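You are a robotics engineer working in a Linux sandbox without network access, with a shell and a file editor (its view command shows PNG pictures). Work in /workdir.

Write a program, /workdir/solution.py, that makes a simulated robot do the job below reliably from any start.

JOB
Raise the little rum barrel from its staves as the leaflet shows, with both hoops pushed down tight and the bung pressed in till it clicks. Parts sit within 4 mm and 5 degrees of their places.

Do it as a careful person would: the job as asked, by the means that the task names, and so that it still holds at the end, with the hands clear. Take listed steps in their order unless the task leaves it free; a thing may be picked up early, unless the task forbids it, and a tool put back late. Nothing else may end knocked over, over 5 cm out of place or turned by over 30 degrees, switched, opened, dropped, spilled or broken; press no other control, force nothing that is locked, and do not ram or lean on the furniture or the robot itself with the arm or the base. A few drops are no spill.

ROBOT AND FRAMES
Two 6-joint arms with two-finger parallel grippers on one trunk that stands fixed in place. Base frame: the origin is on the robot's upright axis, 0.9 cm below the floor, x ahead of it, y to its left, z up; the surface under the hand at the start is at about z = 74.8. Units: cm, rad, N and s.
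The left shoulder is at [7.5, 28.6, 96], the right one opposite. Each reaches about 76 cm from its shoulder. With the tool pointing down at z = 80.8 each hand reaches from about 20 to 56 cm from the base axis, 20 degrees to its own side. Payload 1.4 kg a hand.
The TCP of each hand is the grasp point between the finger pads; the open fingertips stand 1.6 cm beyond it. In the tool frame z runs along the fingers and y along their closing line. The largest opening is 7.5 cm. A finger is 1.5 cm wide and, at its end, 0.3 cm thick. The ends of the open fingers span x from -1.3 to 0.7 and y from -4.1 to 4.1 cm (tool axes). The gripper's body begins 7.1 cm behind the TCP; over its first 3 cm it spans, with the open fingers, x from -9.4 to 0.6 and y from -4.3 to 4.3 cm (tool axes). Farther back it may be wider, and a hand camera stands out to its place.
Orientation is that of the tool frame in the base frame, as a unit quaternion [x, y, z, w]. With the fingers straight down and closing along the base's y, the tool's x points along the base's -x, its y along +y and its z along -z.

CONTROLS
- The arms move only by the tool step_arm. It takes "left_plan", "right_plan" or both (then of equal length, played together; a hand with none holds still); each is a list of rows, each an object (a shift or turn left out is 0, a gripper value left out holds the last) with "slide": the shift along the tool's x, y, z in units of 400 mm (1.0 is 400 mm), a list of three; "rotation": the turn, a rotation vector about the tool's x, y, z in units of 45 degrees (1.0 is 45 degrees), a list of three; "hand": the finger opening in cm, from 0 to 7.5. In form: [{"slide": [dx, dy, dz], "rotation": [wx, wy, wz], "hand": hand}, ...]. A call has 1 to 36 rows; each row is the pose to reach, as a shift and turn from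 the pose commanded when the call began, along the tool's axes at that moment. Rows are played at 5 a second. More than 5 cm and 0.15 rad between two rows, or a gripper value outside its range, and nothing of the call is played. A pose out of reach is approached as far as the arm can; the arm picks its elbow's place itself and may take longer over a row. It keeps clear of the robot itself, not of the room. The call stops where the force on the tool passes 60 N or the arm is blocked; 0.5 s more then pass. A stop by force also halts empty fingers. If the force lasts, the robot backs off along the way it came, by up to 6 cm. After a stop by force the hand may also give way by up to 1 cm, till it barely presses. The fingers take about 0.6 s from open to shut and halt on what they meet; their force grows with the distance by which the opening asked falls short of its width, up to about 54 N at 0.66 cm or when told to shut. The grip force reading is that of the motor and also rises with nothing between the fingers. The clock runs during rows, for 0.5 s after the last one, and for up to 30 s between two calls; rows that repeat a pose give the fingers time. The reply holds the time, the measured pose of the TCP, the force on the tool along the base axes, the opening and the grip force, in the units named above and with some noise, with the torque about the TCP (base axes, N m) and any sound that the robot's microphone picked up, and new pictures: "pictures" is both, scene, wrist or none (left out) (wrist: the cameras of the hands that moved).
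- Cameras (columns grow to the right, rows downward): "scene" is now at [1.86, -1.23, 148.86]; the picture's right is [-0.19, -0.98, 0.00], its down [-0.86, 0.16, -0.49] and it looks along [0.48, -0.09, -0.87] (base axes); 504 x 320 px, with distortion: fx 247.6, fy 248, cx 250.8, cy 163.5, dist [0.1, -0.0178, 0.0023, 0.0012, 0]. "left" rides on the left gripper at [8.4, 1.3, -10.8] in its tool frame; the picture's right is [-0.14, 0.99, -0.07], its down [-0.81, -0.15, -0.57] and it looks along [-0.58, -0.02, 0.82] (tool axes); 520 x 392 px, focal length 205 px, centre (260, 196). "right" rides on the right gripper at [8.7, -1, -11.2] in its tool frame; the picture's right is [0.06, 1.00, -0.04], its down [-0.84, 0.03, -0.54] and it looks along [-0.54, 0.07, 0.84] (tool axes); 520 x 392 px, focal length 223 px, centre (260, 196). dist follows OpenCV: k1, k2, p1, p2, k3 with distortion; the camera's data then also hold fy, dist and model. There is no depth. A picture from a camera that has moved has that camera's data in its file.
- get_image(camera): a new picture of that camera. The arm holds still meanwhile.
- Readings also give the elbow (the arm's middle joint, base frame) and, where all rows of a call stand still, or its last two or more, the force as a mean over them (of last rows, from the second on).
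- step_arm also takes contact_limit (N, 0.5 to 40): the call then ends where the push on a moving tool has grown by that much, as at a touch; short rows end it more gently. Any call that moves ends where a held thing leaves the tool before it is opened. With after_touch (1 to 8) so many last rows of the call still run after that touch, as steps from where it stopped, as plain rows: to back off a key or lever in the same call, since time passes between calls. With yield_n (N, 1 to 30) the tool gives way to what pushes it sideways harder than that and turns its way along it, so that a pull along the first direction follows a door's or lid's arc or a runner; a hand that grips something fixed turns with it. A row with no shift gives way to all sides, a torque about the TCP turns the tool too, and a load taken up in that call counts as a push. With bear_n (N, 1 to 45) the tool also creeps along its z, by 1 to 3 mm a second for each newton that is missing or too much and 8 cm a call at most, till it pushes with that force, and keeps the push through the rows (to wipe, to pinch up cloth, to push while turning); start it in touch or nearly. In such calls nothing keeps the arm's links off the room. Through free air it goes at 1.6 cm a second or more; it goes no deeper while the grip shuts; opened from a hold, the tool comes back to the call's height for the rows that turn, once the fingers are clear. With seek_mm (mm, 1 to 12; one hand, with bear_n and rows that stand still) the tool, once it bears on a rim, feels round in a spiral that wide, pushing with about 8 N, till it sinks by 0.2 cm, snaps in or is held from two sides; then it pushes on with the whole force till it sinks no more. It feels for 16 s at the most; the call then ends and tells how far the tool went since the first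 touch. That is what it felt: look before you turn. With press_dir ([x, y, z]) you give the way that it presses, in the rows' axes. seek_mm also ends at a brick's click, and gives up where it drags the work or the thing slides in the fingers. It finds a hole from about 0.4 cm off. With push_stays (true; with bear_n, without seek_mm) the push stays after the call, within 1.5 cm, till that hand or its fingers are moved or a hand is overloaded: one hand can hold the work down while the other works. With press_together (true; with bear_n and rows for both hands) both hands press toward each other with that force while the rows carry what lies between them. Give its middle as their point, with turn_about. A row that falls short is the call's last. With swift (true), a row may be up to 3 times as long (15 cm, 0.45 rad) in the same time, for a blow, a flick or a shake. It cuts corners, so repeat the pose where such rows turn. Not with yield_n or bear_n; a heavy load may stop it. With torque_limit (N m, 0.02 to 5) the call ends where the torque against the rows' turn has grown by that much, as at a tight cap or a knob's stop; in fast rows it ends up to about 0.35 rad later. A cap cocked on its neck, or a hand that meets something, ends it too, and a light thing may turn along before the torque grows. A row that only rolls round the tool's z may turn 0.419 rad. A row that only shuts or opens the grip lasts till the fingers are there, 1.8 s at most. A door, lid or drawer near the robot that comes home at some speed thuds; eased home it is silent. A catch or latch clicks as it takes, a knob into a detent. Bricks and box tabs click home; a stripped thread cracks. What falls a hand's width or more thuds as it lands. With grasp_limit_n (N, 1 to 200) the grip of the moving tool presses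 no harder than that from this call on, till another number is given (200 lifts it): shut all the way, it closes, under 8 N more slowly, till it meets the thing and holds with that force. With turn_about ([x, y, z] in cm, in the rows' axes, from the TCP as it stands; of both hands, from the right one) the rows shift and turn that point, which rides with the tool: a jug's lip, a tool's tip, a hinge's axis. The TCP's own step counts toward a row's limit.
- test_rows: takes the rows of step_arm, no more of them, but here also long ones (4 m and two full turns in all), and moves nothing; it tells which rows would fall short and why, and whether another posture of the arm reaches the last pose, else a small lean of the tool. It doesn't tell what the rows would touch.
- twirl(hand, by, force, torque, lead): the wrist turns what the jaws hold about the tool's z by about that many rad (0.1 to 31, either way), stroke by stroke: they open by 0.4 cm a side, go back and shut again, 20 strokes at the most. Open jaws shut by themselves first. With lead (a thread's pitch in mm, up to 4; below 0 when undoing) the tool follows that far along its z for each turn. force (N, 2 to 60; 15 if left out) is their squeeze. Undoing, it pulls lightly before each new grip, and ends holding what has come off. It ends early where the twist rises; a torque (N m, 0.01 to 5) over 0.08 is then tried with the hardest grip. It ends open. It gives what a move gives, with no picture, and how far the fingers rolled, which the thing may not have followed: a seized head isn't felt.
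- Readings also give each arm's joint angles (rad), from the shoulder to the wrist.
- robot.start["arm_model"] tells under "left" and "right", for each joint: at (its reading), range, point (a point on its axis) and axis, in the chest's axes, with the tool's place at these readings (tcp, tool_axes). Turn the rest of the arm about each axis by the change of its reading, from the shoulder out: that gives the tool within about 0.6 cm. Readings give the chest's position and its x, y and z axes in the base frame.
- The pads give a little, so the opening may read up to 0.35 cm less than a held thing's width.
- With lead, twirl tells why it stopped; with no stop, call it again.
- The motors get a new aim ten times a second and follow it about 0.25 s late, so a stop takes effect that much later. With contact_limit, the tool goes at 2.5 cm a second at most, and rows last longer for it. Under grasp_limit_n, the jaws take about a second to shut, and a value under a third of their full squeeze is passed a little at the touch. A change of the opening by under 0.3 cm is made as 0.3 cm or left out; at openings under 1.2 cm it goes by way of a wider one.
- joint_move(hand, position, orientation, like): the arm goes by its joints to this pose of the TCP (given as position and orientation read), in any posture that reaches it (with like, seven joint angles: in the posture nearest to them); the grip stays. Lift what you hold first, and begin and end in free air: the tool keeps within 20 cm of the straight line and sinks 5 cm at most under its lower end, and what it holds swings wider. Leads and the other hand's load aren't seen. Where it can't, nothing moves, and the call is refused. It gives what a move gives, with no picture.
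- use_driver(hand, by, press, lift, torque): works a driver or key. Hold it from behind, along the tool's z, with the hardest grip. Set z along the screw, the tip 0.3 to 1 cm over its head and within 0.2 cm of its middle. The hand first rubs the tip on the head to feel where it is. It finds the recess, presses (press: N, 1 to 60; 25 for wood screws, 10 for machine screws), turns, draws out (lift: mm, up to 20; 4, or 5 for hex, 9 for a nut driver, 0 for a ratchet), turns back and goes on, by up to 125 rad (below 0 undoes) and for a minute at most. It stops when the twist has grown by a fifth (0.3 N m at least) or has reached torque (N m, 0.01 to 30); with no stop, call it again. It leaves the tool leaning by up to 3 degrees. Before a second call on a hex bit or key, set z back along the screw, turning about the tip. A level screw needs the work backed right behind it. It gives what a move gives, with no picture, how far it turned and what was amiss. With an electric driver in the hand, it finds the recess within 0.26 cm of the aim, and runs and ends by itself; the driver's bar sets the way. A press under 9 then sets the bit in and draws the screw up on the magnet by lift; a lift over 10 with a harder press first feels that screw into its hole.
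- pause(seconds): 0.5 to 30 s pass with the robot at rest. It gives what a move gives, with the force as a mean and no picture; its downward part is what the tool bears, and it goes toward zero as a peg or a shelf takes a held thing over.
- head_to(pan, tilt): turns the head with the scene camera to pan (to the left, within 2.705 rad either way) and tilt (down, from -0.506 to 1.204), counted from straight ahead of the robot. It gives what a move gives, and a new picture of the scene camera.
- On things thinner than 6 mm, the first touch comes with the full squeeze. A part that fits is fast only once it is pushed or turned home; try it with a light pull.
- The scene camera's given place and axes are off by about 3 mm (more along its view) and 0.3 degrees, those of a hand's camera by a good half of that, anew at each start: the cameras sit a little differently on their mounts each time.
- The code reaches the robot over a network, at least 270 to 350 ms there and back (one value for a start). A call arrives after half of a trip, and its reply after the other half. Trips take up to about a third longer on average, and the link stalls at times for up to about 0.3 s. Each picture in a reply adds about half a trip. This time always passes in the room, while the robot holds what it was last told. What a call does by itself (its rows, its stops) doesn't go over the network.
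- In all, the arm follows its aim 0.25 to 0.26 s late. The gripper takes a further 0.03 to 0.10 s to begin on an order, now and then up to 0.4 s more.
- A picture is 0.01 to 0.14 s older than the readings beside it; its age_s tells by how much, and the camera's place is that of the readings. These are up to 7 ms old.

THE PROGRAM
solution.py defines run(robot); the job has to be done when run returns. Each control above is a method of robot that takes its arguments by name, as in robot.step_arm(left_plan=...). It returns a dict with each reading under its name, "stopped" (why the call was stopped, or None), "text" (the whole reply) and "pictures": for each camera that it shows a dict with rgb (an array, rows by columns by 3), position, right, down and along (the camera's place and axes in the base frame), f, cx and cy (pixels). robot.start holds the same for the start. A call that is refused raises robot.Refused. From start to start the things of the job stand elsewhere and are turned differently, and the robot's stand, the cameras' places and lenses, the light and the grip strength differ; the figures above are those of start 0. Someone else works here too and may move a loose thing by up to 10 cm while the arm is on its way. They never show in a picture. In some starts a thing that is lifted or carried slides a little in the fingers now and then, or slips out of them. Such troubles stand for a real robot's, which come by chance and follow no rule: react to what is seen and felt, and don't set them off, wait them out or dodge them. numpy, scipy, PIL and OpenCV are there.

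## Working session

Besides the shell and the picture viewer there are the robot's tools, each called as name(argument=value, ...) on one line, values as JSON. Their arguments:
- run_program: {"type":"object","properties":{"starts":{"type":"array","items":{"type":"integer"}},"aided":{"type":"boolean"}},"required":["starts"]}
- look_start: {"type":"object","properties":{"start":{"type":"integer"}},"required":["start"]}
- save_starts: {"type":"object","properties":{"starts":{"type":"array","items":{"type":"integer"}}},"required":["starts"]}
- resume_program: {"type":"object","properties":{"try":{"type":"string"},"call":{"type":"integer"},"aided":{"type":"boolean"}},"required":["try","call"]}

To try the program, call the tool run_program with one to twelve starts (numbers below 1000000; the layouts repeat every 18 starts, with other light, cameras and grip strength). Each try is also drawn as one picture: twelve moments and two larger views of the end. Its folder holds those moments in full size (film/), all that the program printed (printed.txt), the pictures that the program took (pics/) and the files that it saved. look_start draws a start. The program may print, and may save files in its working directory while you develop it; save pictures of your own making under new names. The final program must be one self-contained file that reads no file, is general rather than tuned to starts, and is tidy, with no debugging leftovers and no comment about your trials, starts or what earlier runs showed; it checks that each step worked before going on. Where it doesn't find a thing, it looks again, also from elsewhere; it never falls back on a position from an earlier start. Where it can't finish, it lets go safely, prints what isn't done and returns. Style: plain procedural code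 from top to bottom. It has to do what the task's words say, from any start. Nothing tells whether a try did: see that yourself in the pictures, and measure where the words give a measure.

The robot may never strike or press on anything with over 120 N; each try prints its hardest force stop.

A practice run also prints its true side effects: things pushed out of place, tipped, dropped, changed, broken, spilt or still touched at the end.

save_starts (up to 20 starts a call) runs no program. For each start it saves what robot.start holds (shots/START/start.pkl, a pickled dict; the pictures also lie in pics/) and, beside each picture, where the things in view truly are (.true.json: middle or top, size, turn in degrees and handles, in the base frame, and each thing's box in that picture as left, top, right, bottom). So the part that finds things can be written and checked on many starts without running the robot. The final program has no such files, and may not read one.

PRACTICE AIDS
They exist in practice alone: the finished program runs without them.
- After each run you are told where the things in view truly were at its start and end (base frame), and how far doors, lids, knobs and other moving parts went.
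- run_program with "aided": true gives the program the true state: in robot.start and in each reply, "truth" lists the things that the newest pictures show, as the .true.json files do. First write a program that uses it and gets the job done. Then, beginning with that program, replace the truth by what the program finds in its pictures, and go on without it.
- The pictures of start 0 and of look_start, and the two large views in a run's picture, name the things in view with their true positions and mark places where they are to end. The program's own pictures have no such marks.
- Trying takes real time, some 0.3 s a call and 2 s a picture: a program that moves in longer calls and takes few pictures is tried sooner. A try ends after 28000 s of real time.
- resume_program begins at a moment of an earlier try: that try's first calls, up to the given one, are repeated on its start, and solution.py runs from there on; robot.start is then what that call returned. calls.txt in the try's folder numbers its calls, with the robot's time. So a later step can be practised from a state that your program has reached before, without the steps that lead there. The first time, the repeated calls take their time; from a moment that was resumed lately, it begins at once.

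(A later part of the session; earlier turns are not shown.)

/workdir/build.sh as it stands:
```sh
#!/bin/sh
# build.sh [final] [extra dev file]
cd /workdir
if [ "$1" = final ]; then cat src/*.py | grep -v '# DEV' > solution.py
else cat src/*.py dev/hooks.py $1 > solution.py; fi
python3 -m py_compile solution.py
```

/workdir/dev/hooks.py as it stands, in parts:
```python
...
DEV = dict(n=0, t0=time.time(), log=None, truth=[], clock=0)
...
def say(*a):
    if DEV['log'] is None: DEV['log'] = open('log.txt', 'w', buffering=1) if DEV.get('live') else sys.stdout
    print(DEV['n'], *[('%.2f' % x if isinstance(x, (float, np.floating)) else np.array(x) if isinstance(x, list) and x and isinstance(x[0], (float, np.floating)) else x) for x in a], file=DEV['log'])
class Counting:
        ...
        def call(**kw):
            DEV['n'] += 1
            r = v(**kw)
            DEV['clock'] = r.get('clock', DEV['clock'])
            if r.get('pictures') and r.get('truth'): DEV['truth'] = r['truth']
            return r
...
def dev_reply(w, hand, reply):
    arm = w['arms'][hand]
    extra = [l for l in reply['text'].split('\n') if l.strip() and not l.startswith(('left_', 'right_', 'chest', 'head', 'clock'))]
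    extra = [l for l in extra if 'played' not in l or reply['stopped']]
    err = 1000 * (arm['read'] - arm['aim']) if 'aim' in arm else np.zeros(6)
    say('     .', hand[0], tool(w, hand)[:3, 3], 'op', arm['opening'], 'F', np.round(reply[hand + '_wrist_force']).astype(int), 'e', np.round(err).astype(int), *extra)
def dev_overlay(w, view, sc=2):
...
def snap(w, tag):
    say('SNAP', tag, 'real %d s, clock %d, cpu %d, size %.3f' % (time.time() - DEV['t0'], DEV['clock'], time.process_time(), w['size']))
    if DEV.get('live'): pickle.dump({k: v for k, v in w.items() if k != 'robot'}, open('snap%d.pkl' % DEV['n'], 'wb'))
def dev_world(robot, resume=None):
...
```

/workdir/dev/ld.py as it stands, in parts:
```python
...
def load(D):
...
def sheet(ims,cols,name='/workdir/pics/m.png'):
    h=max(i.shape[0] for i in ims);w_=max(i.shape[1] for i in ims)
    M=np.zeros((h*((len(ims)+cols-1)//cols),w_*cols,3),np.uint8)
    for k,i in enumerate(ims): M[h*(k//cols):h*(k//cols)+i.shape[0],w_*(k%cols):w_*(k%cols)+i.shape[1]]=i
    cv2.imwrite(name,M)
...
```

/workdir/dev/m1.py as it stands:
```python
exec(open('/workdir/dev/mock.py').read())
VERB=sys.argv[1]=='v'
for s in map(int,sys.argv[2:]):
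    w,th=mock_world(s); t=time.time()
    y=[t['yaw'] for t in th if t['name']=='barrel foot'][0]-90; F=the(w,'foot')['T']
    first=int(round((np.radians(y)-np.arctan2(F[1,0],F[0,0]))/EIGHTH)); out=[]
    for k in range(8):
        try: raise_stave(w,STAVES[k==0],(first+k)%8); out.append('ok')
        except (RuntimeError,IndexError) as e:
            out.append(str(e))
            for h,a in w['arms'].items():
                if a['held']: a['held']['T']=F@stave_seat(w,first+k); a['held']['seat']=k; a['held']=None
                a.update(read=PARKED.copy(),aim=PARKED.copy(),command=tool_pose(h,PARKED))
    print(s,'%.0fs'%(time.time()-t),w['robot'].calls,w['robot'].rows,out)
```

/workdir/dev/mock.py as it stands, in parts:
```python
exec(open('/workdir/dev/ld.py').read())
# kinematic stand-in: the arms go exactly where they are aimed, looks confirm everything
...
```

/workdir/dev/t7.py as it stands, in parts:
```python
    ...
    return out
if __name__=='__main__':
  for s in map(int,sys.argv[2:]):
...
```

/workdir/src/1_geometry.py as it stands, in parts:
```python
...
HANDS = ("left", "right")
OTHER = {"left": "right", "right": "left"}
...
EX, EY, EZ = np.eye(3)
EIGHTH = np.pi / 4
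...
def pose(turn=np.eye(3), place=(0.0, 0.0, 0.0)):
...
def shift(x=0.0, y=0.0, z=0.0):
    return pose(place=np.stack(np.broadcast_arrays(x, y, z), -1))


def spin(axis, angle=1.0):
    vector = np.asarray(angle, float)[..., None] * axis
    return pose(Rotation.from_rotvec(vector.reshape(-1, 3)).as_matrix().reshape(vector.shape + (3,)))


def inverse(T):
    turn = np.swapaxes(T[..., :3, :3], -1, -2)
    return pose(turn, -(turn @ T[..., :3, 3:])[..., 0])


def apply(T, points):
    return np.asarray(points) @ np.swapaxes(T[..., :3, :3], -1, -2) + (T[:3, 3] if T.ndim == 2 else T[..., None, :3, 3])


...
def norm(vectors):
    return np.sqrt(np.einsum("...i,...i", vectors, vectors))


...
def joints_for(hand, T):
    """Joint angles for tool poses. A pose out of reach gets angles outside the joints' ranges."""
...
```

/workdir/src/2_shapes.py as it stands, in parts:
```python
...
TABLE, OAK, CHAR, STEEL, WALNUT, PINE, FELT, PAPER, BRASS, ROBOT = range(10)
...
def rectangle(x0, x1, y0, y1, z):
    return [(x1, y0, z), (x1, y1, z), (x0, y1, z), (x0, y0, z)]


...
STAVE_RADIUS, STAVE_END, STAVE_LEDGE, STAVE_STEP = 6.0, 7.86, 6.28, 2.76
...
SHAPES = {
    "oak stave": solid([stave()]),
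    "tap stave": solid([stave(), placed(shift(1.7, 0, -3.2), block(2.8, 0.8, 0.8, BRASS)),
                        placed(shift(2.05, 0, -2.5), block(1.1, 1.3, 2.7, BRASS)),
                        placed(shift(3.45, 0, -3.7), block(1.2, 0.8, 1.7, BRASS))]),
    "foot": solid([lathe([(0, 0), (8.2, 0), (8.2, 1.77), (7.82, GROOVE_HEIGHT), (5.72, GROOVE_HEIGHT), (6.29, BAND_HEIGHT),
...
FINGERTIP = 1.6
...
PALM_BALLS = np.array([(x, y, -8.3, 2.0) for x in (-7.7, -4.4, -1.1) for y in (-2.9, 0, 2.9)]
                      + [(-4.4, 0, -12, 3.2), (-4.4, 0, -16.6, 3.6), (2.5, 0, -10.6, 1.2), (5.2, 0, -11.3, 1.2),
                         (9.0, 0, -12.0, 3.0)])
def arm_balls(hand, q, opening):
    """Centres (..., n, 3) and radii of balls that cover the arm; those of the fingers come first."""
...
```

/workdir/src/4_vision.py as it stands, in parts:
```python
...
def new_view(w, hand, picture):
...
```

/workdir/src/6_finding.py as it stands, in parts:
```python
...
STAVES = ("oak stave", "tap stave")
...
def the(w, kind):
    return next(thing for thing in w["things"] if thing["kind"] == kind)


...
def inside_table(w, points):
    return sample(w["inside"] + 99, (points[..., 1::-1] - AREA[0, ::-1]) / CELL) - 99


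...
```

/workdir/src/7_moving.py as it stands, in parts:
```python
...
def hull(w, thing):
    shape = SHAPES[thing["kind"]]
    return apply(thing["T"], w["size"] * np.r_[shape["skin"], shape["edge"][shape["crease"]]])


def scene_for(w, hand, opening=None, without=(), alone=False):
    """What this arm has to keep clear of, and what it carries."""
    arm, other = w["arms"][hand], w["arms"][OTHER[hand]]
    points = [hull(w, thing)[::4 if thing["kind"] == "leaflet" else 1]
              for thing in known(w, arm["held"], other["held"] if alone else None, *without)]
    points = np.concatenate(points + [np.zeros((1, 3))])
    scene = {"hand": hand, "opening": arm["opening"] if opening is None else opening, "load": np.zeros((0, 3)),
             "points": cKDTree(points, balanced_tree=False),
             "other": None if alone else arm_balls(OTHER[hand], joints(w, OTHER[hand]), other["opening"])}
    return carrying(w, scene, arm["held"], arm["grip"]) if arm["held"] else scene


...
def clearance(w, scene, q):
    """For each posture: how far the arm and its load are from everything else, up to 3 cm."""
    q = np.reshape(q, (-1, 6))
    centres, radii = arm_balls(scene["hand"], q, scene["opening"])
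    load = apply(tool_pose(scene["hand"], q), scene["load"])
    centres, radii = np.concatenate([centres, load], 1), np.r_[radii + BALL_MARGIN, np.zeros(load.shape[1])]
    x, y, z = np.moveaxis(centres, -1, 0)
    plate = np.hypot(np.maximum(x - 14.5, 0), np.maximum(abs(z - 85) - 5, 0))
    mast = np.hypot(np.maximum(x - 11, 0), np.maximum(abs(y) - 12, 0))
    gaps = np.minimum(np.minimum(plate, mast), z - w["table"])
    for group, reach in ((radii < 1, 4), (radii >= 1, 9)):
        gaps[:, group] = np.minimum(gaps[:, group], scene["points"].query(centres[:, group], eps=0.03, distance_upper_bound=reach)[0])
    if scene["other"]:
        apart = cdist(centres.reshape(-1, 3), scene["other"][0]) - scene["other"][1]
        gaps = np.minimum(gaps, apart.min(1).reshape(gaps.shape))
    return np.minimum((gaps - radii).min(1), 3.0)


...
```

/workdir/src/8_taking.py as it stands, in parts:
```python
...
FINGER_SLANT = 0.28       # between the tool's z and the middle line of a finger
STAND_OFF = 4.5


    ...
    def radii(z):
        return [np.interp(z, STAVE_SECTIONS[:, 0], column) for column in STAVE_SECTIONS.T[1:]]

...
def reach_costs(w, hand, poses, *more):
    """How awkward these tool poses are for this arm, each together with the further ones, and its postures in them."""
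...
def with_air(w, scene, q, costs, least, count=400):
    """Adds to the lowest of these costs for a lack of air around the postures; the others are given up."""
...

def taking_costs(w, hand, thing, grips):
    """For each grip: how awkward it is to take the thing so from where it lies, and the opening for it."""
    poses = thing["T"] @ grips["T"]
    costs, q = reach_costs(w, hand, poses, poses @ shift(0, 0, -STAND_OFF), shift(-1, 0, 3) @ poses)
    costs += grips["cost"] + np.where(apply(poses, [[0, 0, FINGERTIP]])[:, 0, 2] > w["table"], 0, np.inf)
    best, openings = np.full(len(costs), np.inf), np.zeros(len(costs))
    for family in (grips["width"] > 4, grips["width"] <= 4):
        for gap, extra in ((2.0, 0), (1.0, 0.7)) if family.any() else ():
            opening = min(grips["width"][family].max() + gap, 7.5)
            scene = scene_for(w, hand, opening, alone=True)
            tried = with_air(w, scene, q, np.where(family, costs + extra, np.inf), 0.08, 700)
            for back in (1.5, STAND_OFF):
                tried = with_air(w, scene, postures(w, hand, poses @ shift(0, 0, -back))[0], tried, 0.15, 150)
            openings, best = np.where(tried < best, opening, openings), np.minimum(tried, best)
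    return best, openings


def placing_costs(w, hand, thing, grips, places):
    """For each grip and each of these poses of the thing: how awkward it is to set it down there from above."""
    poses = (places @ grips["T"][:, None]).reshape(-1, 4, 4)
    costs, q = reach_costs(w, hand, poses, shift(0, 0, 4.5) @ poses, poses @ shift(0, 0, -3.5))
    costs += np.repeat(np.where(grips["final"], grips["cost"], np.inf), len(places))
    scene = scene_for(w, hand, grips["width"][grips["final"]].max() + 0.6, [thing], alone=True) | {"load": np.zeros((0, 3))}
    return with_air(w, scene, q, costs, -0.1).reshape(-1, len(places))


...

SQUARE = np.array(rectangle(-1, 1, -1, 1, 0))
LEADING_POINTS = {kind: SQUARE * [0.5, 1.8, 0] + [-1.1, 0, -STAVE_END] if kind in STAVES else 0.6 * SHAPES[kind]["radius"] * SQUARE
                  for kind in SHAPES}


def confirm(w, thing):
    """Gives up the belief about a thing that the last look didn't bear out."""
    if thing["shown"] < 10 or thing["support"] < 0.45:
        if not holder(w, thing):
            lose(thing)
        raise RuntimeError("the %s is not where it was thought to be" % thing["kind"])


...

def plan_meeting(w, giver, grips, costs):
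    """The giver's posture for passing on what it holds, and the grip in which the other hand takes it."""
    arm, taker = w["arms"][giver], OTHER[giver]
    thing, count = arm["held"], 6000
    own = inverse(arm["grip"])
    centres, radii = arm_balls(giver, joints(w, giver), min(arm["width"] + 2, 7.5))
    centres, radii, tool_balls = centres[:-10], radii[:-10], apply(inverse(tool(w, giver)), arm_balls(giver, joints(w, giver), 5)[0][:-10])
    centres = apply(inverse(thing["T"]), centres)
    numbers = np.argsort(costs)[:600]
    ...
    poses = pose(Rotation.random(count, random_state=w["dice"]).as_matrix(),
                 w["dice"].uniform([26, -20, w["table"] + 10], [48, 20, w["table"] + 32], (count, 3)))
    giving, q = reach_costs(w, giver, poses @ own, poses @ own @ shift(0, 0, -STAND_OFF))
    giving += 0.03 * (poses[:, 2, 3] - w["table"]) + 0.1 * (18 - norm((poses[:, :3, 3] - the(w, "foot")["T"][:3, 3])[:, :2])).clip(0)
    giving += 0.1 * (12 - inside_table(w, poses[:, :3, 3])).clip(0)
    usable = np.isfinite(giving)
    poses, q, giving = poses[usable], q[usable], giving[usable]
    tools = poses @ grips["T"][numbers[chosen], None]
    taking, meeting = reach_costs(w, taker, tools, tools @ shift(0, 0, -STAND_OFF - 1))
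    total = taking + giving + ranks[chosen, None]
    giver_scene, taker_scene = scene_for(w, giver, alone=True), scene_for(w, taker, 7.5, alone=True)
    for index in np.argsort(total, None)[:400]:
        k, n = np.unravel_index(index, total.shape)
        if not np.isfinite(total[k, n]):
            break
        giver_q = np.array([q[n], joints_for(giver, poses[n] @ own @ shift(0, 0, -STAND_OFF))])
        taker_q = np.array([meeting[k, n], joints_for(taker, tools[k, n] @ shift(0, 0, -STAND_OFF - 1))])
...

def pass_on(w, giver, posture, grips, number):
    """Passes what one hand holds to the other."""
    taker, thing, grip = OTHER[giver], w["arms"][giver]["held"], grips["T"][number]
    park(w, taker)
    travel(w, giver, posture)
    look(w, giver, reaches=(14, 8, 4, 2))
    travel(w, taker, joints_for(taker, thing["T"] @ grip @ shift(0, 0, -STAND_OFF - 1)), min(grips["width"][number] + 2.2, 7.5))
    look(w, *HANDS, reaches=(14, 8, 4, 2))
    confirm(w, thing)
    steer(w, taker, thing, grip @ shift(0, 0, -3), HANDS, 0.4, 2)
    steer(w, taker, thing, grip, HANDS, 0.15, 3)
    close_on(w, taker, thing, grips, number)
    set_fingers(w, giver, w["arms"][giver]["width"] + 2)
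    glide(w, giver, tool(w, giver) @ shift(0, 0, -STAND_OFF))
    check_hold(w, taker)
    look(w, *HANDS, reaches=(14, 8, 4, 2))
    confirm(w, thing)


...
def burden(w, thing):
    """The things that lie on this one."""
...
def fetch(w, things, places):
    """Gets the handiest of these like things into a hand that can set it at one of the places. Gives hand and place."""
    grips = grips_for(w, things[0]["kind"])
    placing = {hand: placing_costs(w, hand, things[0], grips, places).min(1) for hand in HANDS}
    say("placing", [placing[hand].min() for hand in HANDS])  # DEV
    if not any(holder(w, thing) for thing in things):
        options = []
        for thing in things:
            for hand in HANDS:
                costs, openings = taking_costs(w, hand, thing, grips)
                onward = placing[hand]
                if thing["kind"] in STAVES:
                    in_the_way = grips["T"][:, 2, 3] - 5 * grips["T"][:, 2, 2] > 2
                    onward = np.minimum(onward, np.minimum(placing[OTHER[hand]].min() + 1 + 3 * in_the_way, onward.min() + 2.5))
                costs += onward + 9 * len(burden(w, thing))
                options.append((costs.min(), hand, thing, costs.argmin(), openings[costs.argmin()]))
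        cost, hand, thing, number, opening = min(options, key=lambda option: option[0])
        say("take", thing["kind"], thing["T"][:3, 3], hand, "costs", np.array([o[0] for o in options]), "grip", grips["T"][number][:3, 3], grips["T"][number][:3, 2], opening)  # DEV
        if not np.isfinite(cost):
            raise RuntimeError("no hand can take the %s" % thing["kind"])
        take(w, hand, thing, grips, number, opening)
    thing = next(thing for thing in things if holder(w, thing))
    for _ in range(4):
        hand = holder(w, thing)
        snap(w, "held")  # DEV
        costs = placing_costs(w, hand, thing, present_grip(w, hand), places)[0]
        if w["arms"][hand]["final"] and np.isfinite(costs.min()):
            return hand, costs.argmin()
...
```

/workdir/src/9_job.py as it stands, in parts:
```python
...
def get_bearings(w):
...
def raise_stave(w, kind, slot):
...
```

```bash
cd /workdir && python3 - <<'E'
p='src/7_moving.py'; s=open(p).read()
s=s.replace('''"points": cKDTree(points, balanced_tree=False),''','''"points": cKDTree(points, balanced_tree=False), "floor": w["table"],''')
s=s.replace('''np.minimum(plate, mast), z - w["table"])''','''np.minimum(plate, mast), z - scene["floor"])''')
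open(p,'w').write(s)
p='src/8_taking.py'; s=open(p).read()
a=s.index('def taking_costs'); b=s.index('def placing_costs')
s=s[:a]+'''def taking_costs(w, hand, thing, grips, onward):
    """For each grip: how awkward it is to take the thing so from where it lies and go on, and the opening for it."""
    poses, lowest = thing["T"] @ grips["T"], hull(w, thing)[:, 2].min()
    scene = scene_for(w, hand, alone=True) | {"floor": lowest if abs(lowest - w["table"]) < 0.7 else w["table"]}
    costs, q = reach_costs(w, hand, poses, poses @ shift(0, 0, -STAND_OFF), shift(-1, 0, 3) @ poses)
    tips = apply(poses, FINGERTIP * EZ + SQUARE * [0.45, 0.5, 0] + SQUARE * EY * grips["width"][:, None, None] / 2)
    costs += grips["cost"] + onward + np.where(tips[..., 2].min(1) > scene["floor"], 0, np.inf)
    best, openings = np.full(len(costs), np.inf), np.zeros(len(costs))
    for family in (grips["width"] > 4, grips["width"] <= 4):
        for gap, extra in ((1.8, 0), (0.8, 0.7)) if family.any() else ():
            scene["opening"] = min(grips["width"][family].max() + gap, 7.5)
            tried = with_air(w, scene, q, np.where(family, costs + extra, np.inf), 0.08, 500)
            for back in (1.5, STAND_OFF):
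                tried = with_air(w, scene, joints_for(hand, poses @ shift(0, 0, -back)), tried, 0.15, 100)
            openings, best = np.where(tried < best, scene["opening"], openings), np.minimum(tried, best)
    return best, openings


'''+s[b:]
a=s.index('def plan_meeting'); b=s.index('def pass_on')
s=s[:a]+'''def crowding(first, second):
    """For each pair of grips on one thing: how much the two grippers are in each other's way."""
    balls = np.r_[PALM_BALLS, [(0, 0, 0.6, 1), (-0.8, 0, -1.4, 1.7), (-2, 0, -4.4, 2.8)]]
    gaps = cdist(apply(first, balls[:, :3]).reshape(-1, 3), apply(second, balls[:, :3]).reshape(-1, 3))
    gaps = (gaps.reshape(len(first), len(balls), len(second), len(balls)) - balls[:, 3] - balls[:, 3, None, None]).min((1, 3))
    return np.where(gaps > 1, 2 / gaps.clip(1, 4), np.inf)


def plan_meeting(w, giver, grips, costs):
    """The giver's posture for passing on what it holds, and the grip in which the other hand takes it."""
    arm, taker = w["arms"][giver], OTHER[giver]
    own, back, count = inverse(arm["grip"]), shift(0, 0, -STAND_OFF), 40000
    costs = costs + crowding(own[None], grips["T"])[0]
    chosen = np.argsort(costs + w["dice"].uniform(0, 0.5, len(costs)))[:20]
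    poses = pose(Rotation.random(count, random_state=w["dice"]).as_matrix(),
                 w["dice"].uniform([26, -20, w["table"] + 10], [48, 20, w["table"] + 32], (count, 3)))
    giving, _ = reach_costs(w, giver, poses @ own, poses @ own @ back)
    giving += 0.03 * (poses[:, 2, 3] - w["table"]) + 0.1 * (12 - inside_table(w, poses[:, :3, 3])).clip(0)
    giving += 0.1 * (18 - norm(poses[:, :2, 3] - the(w, "foot")["T"][:2, 3])).clip(0)
    poses, giving = poses[np.isfinite(giving)], giving[np.isfinite(giving)]
    tools = poses @ grips["T"][chosen, None]
    total = reach_costs(w, taker, tools, tools @ back)[0] + giving + costs[chosen, None]
    scenes = scene_for(w, giver, alone=True), scene_for(w, taker, 7.5, alone=True)
    for k, n in zip(*np.unravel_index(np.argsort(total, None)[:min(np.isfinite(total).sum(), 600)], total.shape)):
        giver_q = joints_for(giver, poses[n] @ own @ np.array([pose(), back]))
        taker_q = joints_for(taker, tools[k, n] @ np.array([pose(), back]))
        (a, radii), (b, _) = arm_balls(giver, giver_q, arm["width"] + 2), arm_balls(taker, taker_q, grips["width"][chosen[k]] + 2)
        gaps = norm(a[:, None, :, None] - b[None, :, None]) - radii - radii[:, None]
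        if (gaps.min() > 0.8 and min(gaps[..., -10:].min(), gaps[..., -10:, :].min()) > 3
                and min(clearance(w, scene, q).min() for scene, q in zip(scenes, (giver_q, taker_q))) > 2.5):
            return giver_q[0], chosen[k]
    return None


'''+s[b:]
s=s.replace('shift(0, 0, -STAND_OFF - 1)','shift(0, 0, -STAND_OFF)')
s=s.replace('''        for thing in things:
            for hand in HANDS:
                costs, openings = taking_costs(w, hand, thing, grips)
                onward = placing[hand]
                if thing["kind"] in STAVES:
                    in_the_way = grips["T"][:, 2, 3] - 5 * grips["T"][:, 2, 2] > 2
                    onward = np.minimum(onward, np.minimum(placing[OTHER[hand]].min() + 1 + 3 * in_the_way, onward.min() + 2.5))
                costs += onward + 9 * len(burden(w, thing))
''','''        for hand in HANDS:
            next_grips = np.argsort(placing[OTHER[hand]])[:12:2]
            passing = (crowding(grips["T"], grips["T"][next_grips]) + placing[OTHER[hand]][next_grips]).min(1)
            onward = np.minimum(placing[hand], np.minimum(passing + 0.5, placing[hand].min() + 2.5))
            for thing in things:
                costs, openings = taking_costs(w, hand, thing, grips, onward + 9 * len(burden(w, thing)))
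''')
s=s.replace('''SQUARE = np.array(rectangle(-1, 1, -1, 1, 0))
LEADING_POINTS = {kind: SQUARE * [0.5, 1.8, 0] + [-1.1, 0, -STAVE_END] if kind in STAVES else 0.6 * SHAPES[kind]["radius"] * SQUARE
                  for kind in SHAPES}


''','')
s=s.replace('''STAND_OFF = 4.5
''','''STAND_OFF = 5.0
SQUARE = np.array(rectangle(-1, 1, -1, 1, 0))
LEADING_POINTS = {kind: SQUARE * [0.5, 1.8, 0] + [-1.1, 0, -STAVE_END] if kind in STAVES else 0.6 * SHAPES[kind]["radius"] * SQUARE
                  for kind in SHAPES}
''')
open(p,'w').write(s)
E
python3 dev/m1.py q 0 1 2 3 4 5 6 7 8 > /tmp/a.txt & python3 dev/m1.py q 9 10 11 12 13 14 15 16 17 > /tmp/b.txt; wait; cat /tmp/a.txt /tmp/b.txt | sed 's/no hand can//g; s/ the oak stave//g'
```

```text
0 30s 151 1799 ['ok', 'ok', "out of the right arm's reach", 'ok', 'ok', ' take', 'no free way for the right arm', ' take']
1 25s 192 2200 ['ok', 'ok', 'ok', 'ok', 'ok', ' bring to its place', 'ok', ' take']
2 19s 179 2058 ['ok', 'ok', 'ok', 'ok', "out of the right arm's reach", 'ok', 'no free way for the left arm', ' take']
3 12s 122 1367 ['ok', 'ok', 'ok', 'ok', 'ok', ' take', ' take', ' take']
4 20s 173 2006 ['ok', 'ok', 'ok', 'ok', 'ok', 'ok', ' take', ' take']
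5 22s 206 2467 ['ok', 'ok', 'ok', 'ok', "out of the left arm's reach", 'ok', 'ok', 'ok']
6 20s 181 2048 ['ok', 'ok', 'ok', 'ok', 'ok', ' take', 'ok', 'ok']
7 21s 168 2061 ['ok', 'ok', 'ok', 'ok', "out of the right arm's reach", 'ok', ' take', ' take']
8 16s 172 1980 ['ok', 'ok', 'ok', 'ok', 'ok', 'ok', ' take', ' take']
9 24s 253 2998 ['ok', 'ok', 'ok', 'ok', 'ok', 'ok', "out of the left arm's reach", 'ok']
10 25s 180 2164 ['ok', 'ok', 'ok', 'ok', 'ok', 'ok', ' take', ' take']
11 16s 120 1420 ['ok', 'ok', 'ok', 'ok', "out of the left arm's reach", ' take', ' take', ' take']
12 16s 161 1841 [' take the tap stave', 'ok', 'ok', 'ok', 'ok', 'ok', 'ok', ' take']
13 23s 171 2030 ['ok', 'ok', ' take', 'no free way for the right arm', 'ok', 'ok', ' take', 'ok']
14 17s 159 1803 [' take the tap stave', 'ok', 'ok', 'ok', ' take', ' bring to its place', ' bring to its place', ' take']
15 26s 190 2212 ['ok', 'ok', 'ok', 'ok', 'ok', "out of the right arm's reach", 'ok', ' take']
16 18s 181 2097 ['ok', 'ok', 'ok', "out of the left arm's reach", 'ok', 'ok', 'ok', 'list index out of range']
17 23s 165 1864 ['ok', 'ok', "out of the right arm's reach", 'ok', 'ok', 'ok', ' take', ' take']
```

```bash
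cd /workdir && cat > dev/r1.py <<'E'
RESUME = None
def run(robot):
    w = dev_world(robot, RESUME)
    try:
        if not RESUME:
            get_bearings(w)
            y = [t['yaw'] for t in robot.start['truth'] + DEV['truth'] if t['name'] == 'barrel foot'][0] - 90; F = the(w, 'foot')['T']
            the(w, 'foot')['T'] = F @ spin(EZ, EIGHTH * round((np.radians(y) - np.arctan2(F[1, 0], F[0, 0])) / EIGHTH))
            snap(w, 'found')
        for k in range(4):
            if not any(t['seat'] == k for t in w['things']):
                raise_stave(w, STAVES[k == 0], k); snap(w, 'stave %d' % k)
    except Exception:
        say(traceback.format_exc())
E
./build.sh dev/r1.py
```

```text
(no output)
```

run_program(starts=[15], aided=true)

```text
start 15: the program ran to its end; ended at 78 s after 49 calls; force stops 0; side effects: cask stave is still touched; picture: runs/013_start15/film.png
truly, at the start (base frame, cm): barrel foot middle [41.9, -1.6, 77.1], turned -103.0 degrees; tap stave middle [26.6, 26.9, 76.1], turned 136.0 degrees; oak stave middle [58.6, 0.5, 75.7], turned 178.0 degrees; oak stave middle [24.4, 10.5, 75.7], turned 77.0 degrees; oak stave middle [52.4, 25.6, 75.7], turned 76.0 degrees; oak stave middle [48.6, -28.1, 75.7], turned -57.0 degrees; oak stave middle [28.5, -41.9, 75.7], turned 41.0 degrees; oak stave middle [28.8, -12.8, 75.7], turned -95.0 degrees; oak stave middle [59.1, -29.3, 76.5], turned -152.0 degrees; wide hoop middle [47.8, -40.3, 75.4], turned -76.0 degrees; small hoop middle [42.5, 43.4, 75.3], turned 172.0 degrees; barrel head middle [27.3, -2.0, 75.7], turned -84.0 degrees; barrel bung middle [21.9, -15.8, 75.9], turned -93.0 degrees; bung block middle [35.4, -35.9, 75.6], turned -67.0 degrees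; stave block middle [41.5, 20.3, 76.1], turned -111.0 degrees; stave block middle [45.1, -19.2, 76.1], turned -45.0 degrees
truly, at the end (base frame, cm): barrel foot middle [41.9, -1.6, 77.1], turned -103.0 degrees; tap stave middle [27.2, 27.0, 81.0], turned 141.0 degrees; oak stave middle [58.6, 0.5, 75.7], turned 178.0 degrees; oak stave middle [24.4, 10.5, 75.7], turned 77.0 degrees; oak stave middle [52.4, 25.6, 75.7], turned 76.0 degrees; oak stave middle [48.6, -28.1, 75.7], turned -57.0 degrees; oak stave middle [28.5, -41.9, 75.7], turned 41.0 degrees; oak stave middle [28.8, -12.8, 75.7], turned -95.0 degrees; oak stave middle [59.1, -29.3, 76.5], turned -152.0 degrees; wide hoop middle [47.8, -40.3, 75.4], turned -76.0 degrees; small hoop middle [42.5, 43.4, 75.3], turned 172.0 degrees; barrel head middle [27.3, -2.0, 75.7], turned -84.0 degrees; barrel bung middle [21.9, -15.8, 75.9], turned -93.0 degrees; stave block middle [41.5, 20.3, 76.1], turned -111.0 degrees; bung block middle [35.4, -35.9, 75.6], turned -67.0 degrees; stave block middle [45.1, -19.2, 76.1], turned -45.0 degrees
```

```bash
cd /workdir && head -c 9000 runs/013_start15/log.txt
```

```text
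38     look ll foot 89/3378 stav 94/890 oak  94/532 tap  95/718 head 95/555
38 SNAP found real 47 s, clock 39, cpu 21, size 0.994
38 placing [0.87 0.68]
38 take tap stave [26.18 28.21 76.45] left costs [2.77  inf] grip [-0.68 -0.24 -5.56] [-0.02  1.   -0.1 ] 3.44
39      . l [24.19 23.25 81.28] op 3.51 F [2 0 1] e [-4 -1  7 -2  1 -2] left joints allow a turn about the tool's z of: [3.142, -1.047]
40     look l oak  92/63 tap  91/81
41      . l [22.87 23.85 78.69] op 3.51 F [0 0 1] e [ 2  4 -3  3 -2  0] left joints allow a turn about the tool's z of: [3.142, -1.222]
42     look l oak  89/41 tap  90/71
42   steer left miss 0.10 [ 0.1  -0.01 -0.  ] [-0.14  0.18  0.08]
43      . l [21.98 24.44 77.33] op 3.48 F [ 4 -2  5] e [ 0 -4 -6 18 -4 -5] left joints allow a turn about the tool's z of: [2.443, -1.222]
44     look l oak  89/30 tap  57/57
44   steer left miss 0.31 [ 0.07  0.16 -0.26] [-0.65  0.02  0.35]
45      . l [21.76 24.3  77.25] op 3.48 F [ 1 -1  5] e [  1   1   0  12 -13   0] left joints allow a turn about the tool's z of: [2.443, -1.222]
46     look l oak  90/31 tap  53/54
46   steer left miss 0.34 [ 0.29  0.14 -0.11] [-0.21  0.79  0.25]
47      . l [21.75 24.37 77.17] op 1.29 F [ 1 -2  4] e [  0   3   3   7 -10   0] left joints allow a turn about the tool's z of: [2.443, -1.222]
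48      . l [22.08 24.29 81.88] op 1.29 F [ 0  0 -3] e [ -2   2  -1 -18  -1  -3] left joints allow a turn about the tool's z of: [3.142, -1.222]
49     look l oak  91/52 stav 92/30
49 Traceback (most recent call last):
  File "solution.py", line 1695, in run
    raise_stave(w, STAVES[k == 0], k); snap(w, 'stave %d' % k)
    ~~~~~~~~~~~^^^^^^^^^^^^^^^^^^^^^^
  File "solution.py", line 1606, in raise_stave
    hand, _ = fetch(w, loose, foot["T"] @ stave_seat(w, slot)[None])
              ~~~~~^^^^^^^^^^^^^^^^^^^^^^^^^^^^^^^^^^^^^^^^^^^^^^^^^
  File "solution.py", line 1551, in fetch
    take(w, hand, thing, grips, number, opening)
    ~~~~^^^^^^^^^^^^^^^^^^^^^^^^^^^^^^^^^^^^^^^^
  File "solution.py", line 1445, in take
    confirm(w, thing)
    ~~~~~~~^^^^^^^^^^
  File "solution.py", line 1411, in confirm
    raise RuntimeError("the %s is not where it was thought to be" % thing["kind"])
RuntimeError: the tap stave is not where it was thought to be
```

```bash
cd /workdir && cat > dev/lk.py <<'E'
# lk.py run cols scale call[l|r][:x0,y0,x1,y1] ...
exec(open('/workdir/dev/ld.py').read())
def load_look(D,n):
    d=pickle.load(open(f'{D}/looks/{n}.pkl','rb')); w=dict(d,dice=np.random.default_rng(0),dbg=[]); w['doubt']=w['doubt'].astype(float); V=[]
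    for v in d['views']:
        rgb=cv2.imread(glob.glob(f"{D}/pics/{v['call']:03d}_{v['hand']}.png")[0])[...,::-1]
        V.append(new_view(w,v['hand'],dict(rgb=rgb,f=v['f'],cx=v['centre'][0]+.5,cy=v['centre'][1]+.5))|v)
    return w,V
def rundir(s): 
    a=s.split('_'); return sorted(glob.glob('/workdir/runs/%03d_*%s'%(int(a[0]),'start'+a[1] if len(a)>1 else '')))[0]
if __name__=='__main__':
    D=rundir(sys.argv[1]); ims=[]; sc=float(sys.argv[3])
    for a in sys.argv[4:]:
        a,_,crop=a.partition(':'); n=int(a.rstrip('lr-')); w,V=load_look(D,n)
        for v in V:
            if a.rstrip('-')[-1] in 'lr' and v['hand'][0]!=a.rstrip('-')[-1]: continue
            im=dev_overlay(w,v,sc) if a[-1]!='-' else cv2.resize(v['rgb'][...,::-1],None,fx=sc,fy=sc,interpolation=cv2.INTER_CUBIC)
            if crop: c=[int(sc*int(x)) for x in crop.split(',')]; im=im[c[1]:c[3],c[0]:c[2]].copy()
            cv2.putText(im,str(n)+v['hand'][0],(3,14),0,.5,(0,255,255)); ims.append(im)
    sheet(ims,int(sys.argv[2]))
E
sed -i "s/l.startswith(('left_', 'right_', /l.startswith(('left_', 'right_', 'left joints', 'right joints', /" dev/hooks.py; python3 dev/lk.py 13 3 0.9 40 44 49
```

```text
Traceback (most recent call last):
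  File "/workdir/dev/lk.py", line 14, in <module>
    a,_,crop=a.partition(':'); n=int(a.rstrip('lr-')); w,V=load_look(D,n)
                                                           ~~~~~~~~~^^^^^
  File "/workdir/dev/lk.py", line 6, in load_look
    rgb=cv2.imread(glob.glob(f"{D}/pics/{v['call']:03d}_{v['hand']}.png")[0])[...,::-1]
                   ~~~~~~~~~~~~~~~~~~~~~~~~~~~~~~~~~~~~~~~~~~~~~~~~~~~~~~^^^
IndexError: list index out of range
```

View /workdir/pics/m.png

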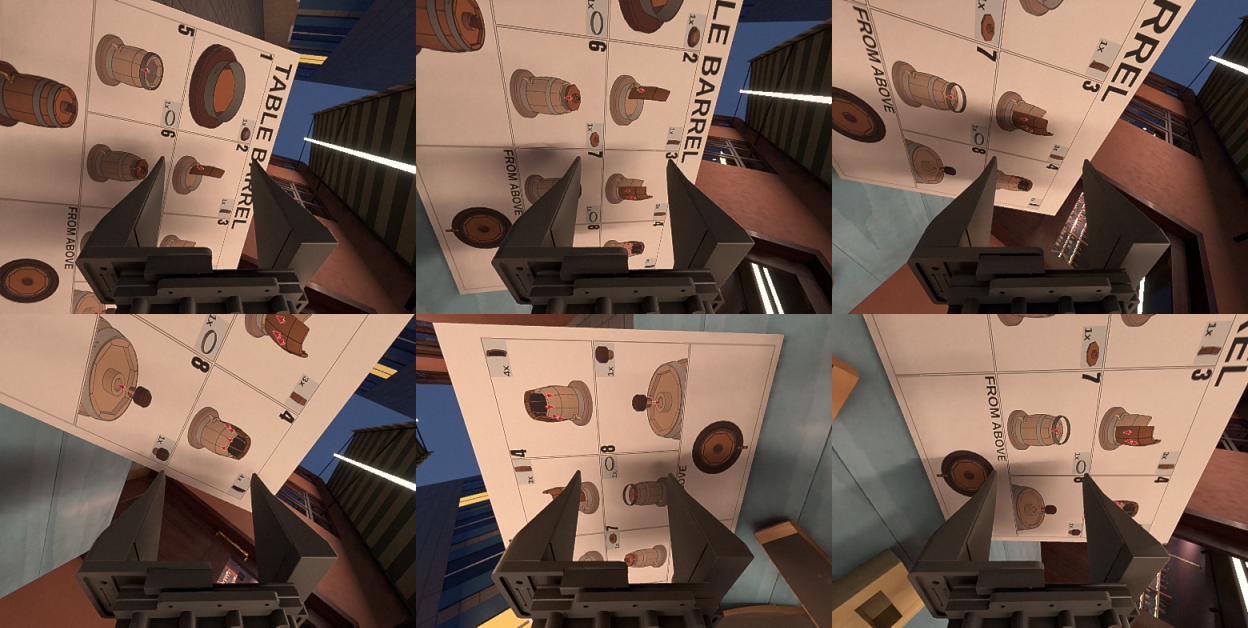

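```bash
cd /workdir && ls runs/013_start15/pics | grep png | tail -8; tail -12 runs/013_start15/calls.txt
```

```text
039_right.png
042_right.png
044_right.png
047_left.png
049_left.png
051_left.png
054_left.png
057_left.png
38 39.8 s get_image
39 66.7 s step_arm
40 67.0 s get_image
41 69.1 s step_arm
42 69.4 s get_image
43 71.0 s step_arm
44 71.3 s get_image
45 72.6 s step_arm
46 72.9 s get_image
47 74.5 s step_arm
48 77.0 s step_arm
49 77.3 s get_image
```

```bash
cd /workdir && df -h . | tail -1 && python3 - <<'E'
p='dev/lk.py'; s=open(p).read()
s=s.replace('''        rgb=cv2.imread(glob.glob(f"{D}/pics/{v['call']:03d}_{v['hand']}.png")[0])[...,::-1]''','''        calls=[int(l.split()[0]) for l in open(D+'/calls.txt') if 'get_image' in l]; F=sorted(glob.glob(D+'/pics/*.png'),key=lambda f:int(f.split('/')[-1].split('_')[0]))
        rgb=cv2.imread(F[calls.index(v['call'])-len(calls)])[...,::-1]''')
open(p,'w').write(s)
E
python3 dev/lk.py 13 3 0.9 40 44 49
```

```text
/dev/vda        252G  4.9G   77G   6% /
```

View /workdir/pics/m.png

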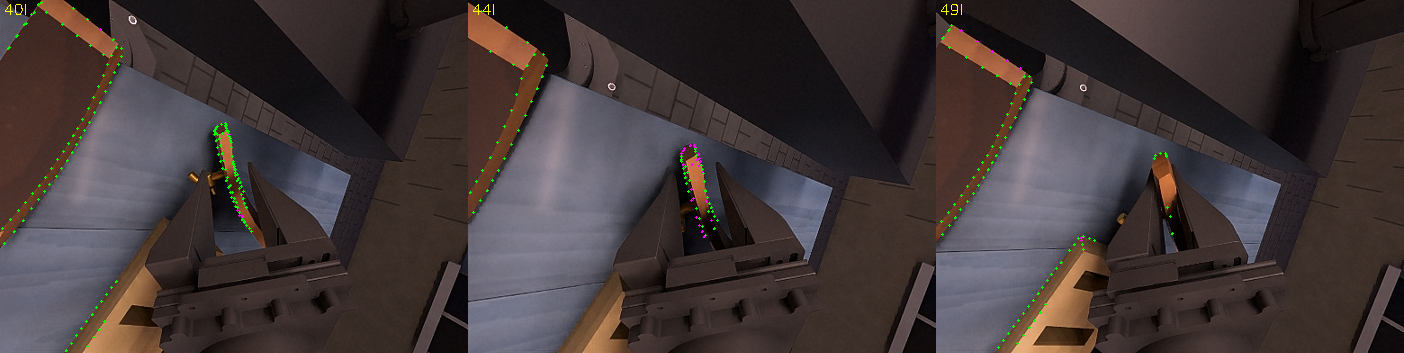

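```bash
cd /workdir && python3 - <<'E'
p='src/8_taking.py'; s=open(p).read()
s=s.replace('''    if thing["shown"] < 10 or thing["support"] < 0.45:''','''    if thing["shown"] > 25 and thing["support"] < 0.45:''')
open(p,'w').write(s)
p='src/7_moving.py'; s=open(p).read()
s=s.replace('''    shape = SHAPES[thing["kind"]]
    return apply(thing["T"], w["size"] * np.r_[shape["skin"], shape["edge"][shape["crease"]]])
''','''    """Points on a thing's skin and edges, with a berth around the tap."""
    shape = SHAPES[thing["kind"]]
    berth = (0.5 * (shape["paint"] == BRASS)[:, None] * shape["normal"])[shape["skin face"]]
    return apply(thing["T"], w["size"] * np.r_[shape["skin"] + berth, shape["edge"][shape["crease"]]])
''')
open(p,'w').write(s)
E
sed -i "s/^RESUME = .*/RESUME = ('013',38)/" dev/r1.py; ./build.sh dev/r1.py
```

```text
(no output)
```

resume_program(try="013_start15", call=38, aided=true)

```text
start 15: the program ran to its end; ended at 477 s after 303 calls; force stops 0; side effects: none; picture: runs/014_start15/film.png
truly, at the start (base frame, cm): barrel foot middle [41.9, -1.6, 77.1], turned -103.0 degrees; tap stave middle [26.6, 26.9, 76.1], turned 136.0 degrees; oak stave middle [58.6, 0.5, 75.7], turned 178.0 degrees; oak stave middle [24.4, 10.5, 75.7], turned 77.0 degrees; oak stave middle [52.4, 25.6, 75.7], turned 76.0 degrees; oak stave middle [48.6, -28.1, 75.7], turned -57.0 degrees; oak stave middle [28.5, -41.9, 75.7], turned 41.0 degrees; oak stave middle [28.8, -12.8, 75.7], turned -95.0 degrees; oak stave middle [59.1, -29.3, 76.5], turned -152.0 degrees; wide hoop middle [47.8, -40.3, 75.4], turned -76.0 degrees; small hoop middle [42.5, 43.4, 75.3], turned 172.0 degrees; barrel head middle [27.3, -2.0, 75.7], turned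 -84.0 degrees; barrel bung middle [21.9, -15.8, 75.9], turned -93.0 degrees; bung block middle [35.4, -35.9, 75.6], turned -67.0 degrees; stave block middle [41.5, 20.3, 76.1], turned -111.0 degrees; stave block middle [45.1, -19.2, 76.1], turned -45.0 degrees
truly, at the end (base frame, cm): barrel foot middle [41.9, -1.6, 77.1], turned -103.0 degrees; tap stave middle [34.9, 0.1, 84.6], turned -104.0 degrees; oak stave middle [58.6, 0.5, 75.7], turned 178.0 degrees; oak stave middle [24.4, 10.5, 75.7], turned 77.0 degrees; oak stave middle [44.9, -6.4, 84.7], turned 32.0 degrees; oak stave middle [48.6, -28.1, 75.7], turned -57.0 degrees; oak stave middle [40.6, -7.0, 84.7], turned -14.0 degrees; oak stave middle [28.8, -12.8, 75.7], turned -95.0 degrees; oak stave middle [37.2, -4.5, 84.7], turned -59.0 degrees; wide hoop middle [47.8, -40.3, 75.4], turned -76.0 degrees; small hoop middle [42.5, 43.4, 75.3], turned 172.0 degrees; barrel head middle [27.3, -2.0, 75.7], turned -84.0 degrees; barrel bung middle [21.9, -15.8, 75.9], turned -93.0 degrees; leaflet middle [74.6, -6.2, 88.6], turned -91.0 degrees; stave block middle [45.1, -19.2, 76.1], turned -45.0 degrees; stave block middle [41.5, 20.3, 76.1], turned -111.0 degrees
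```

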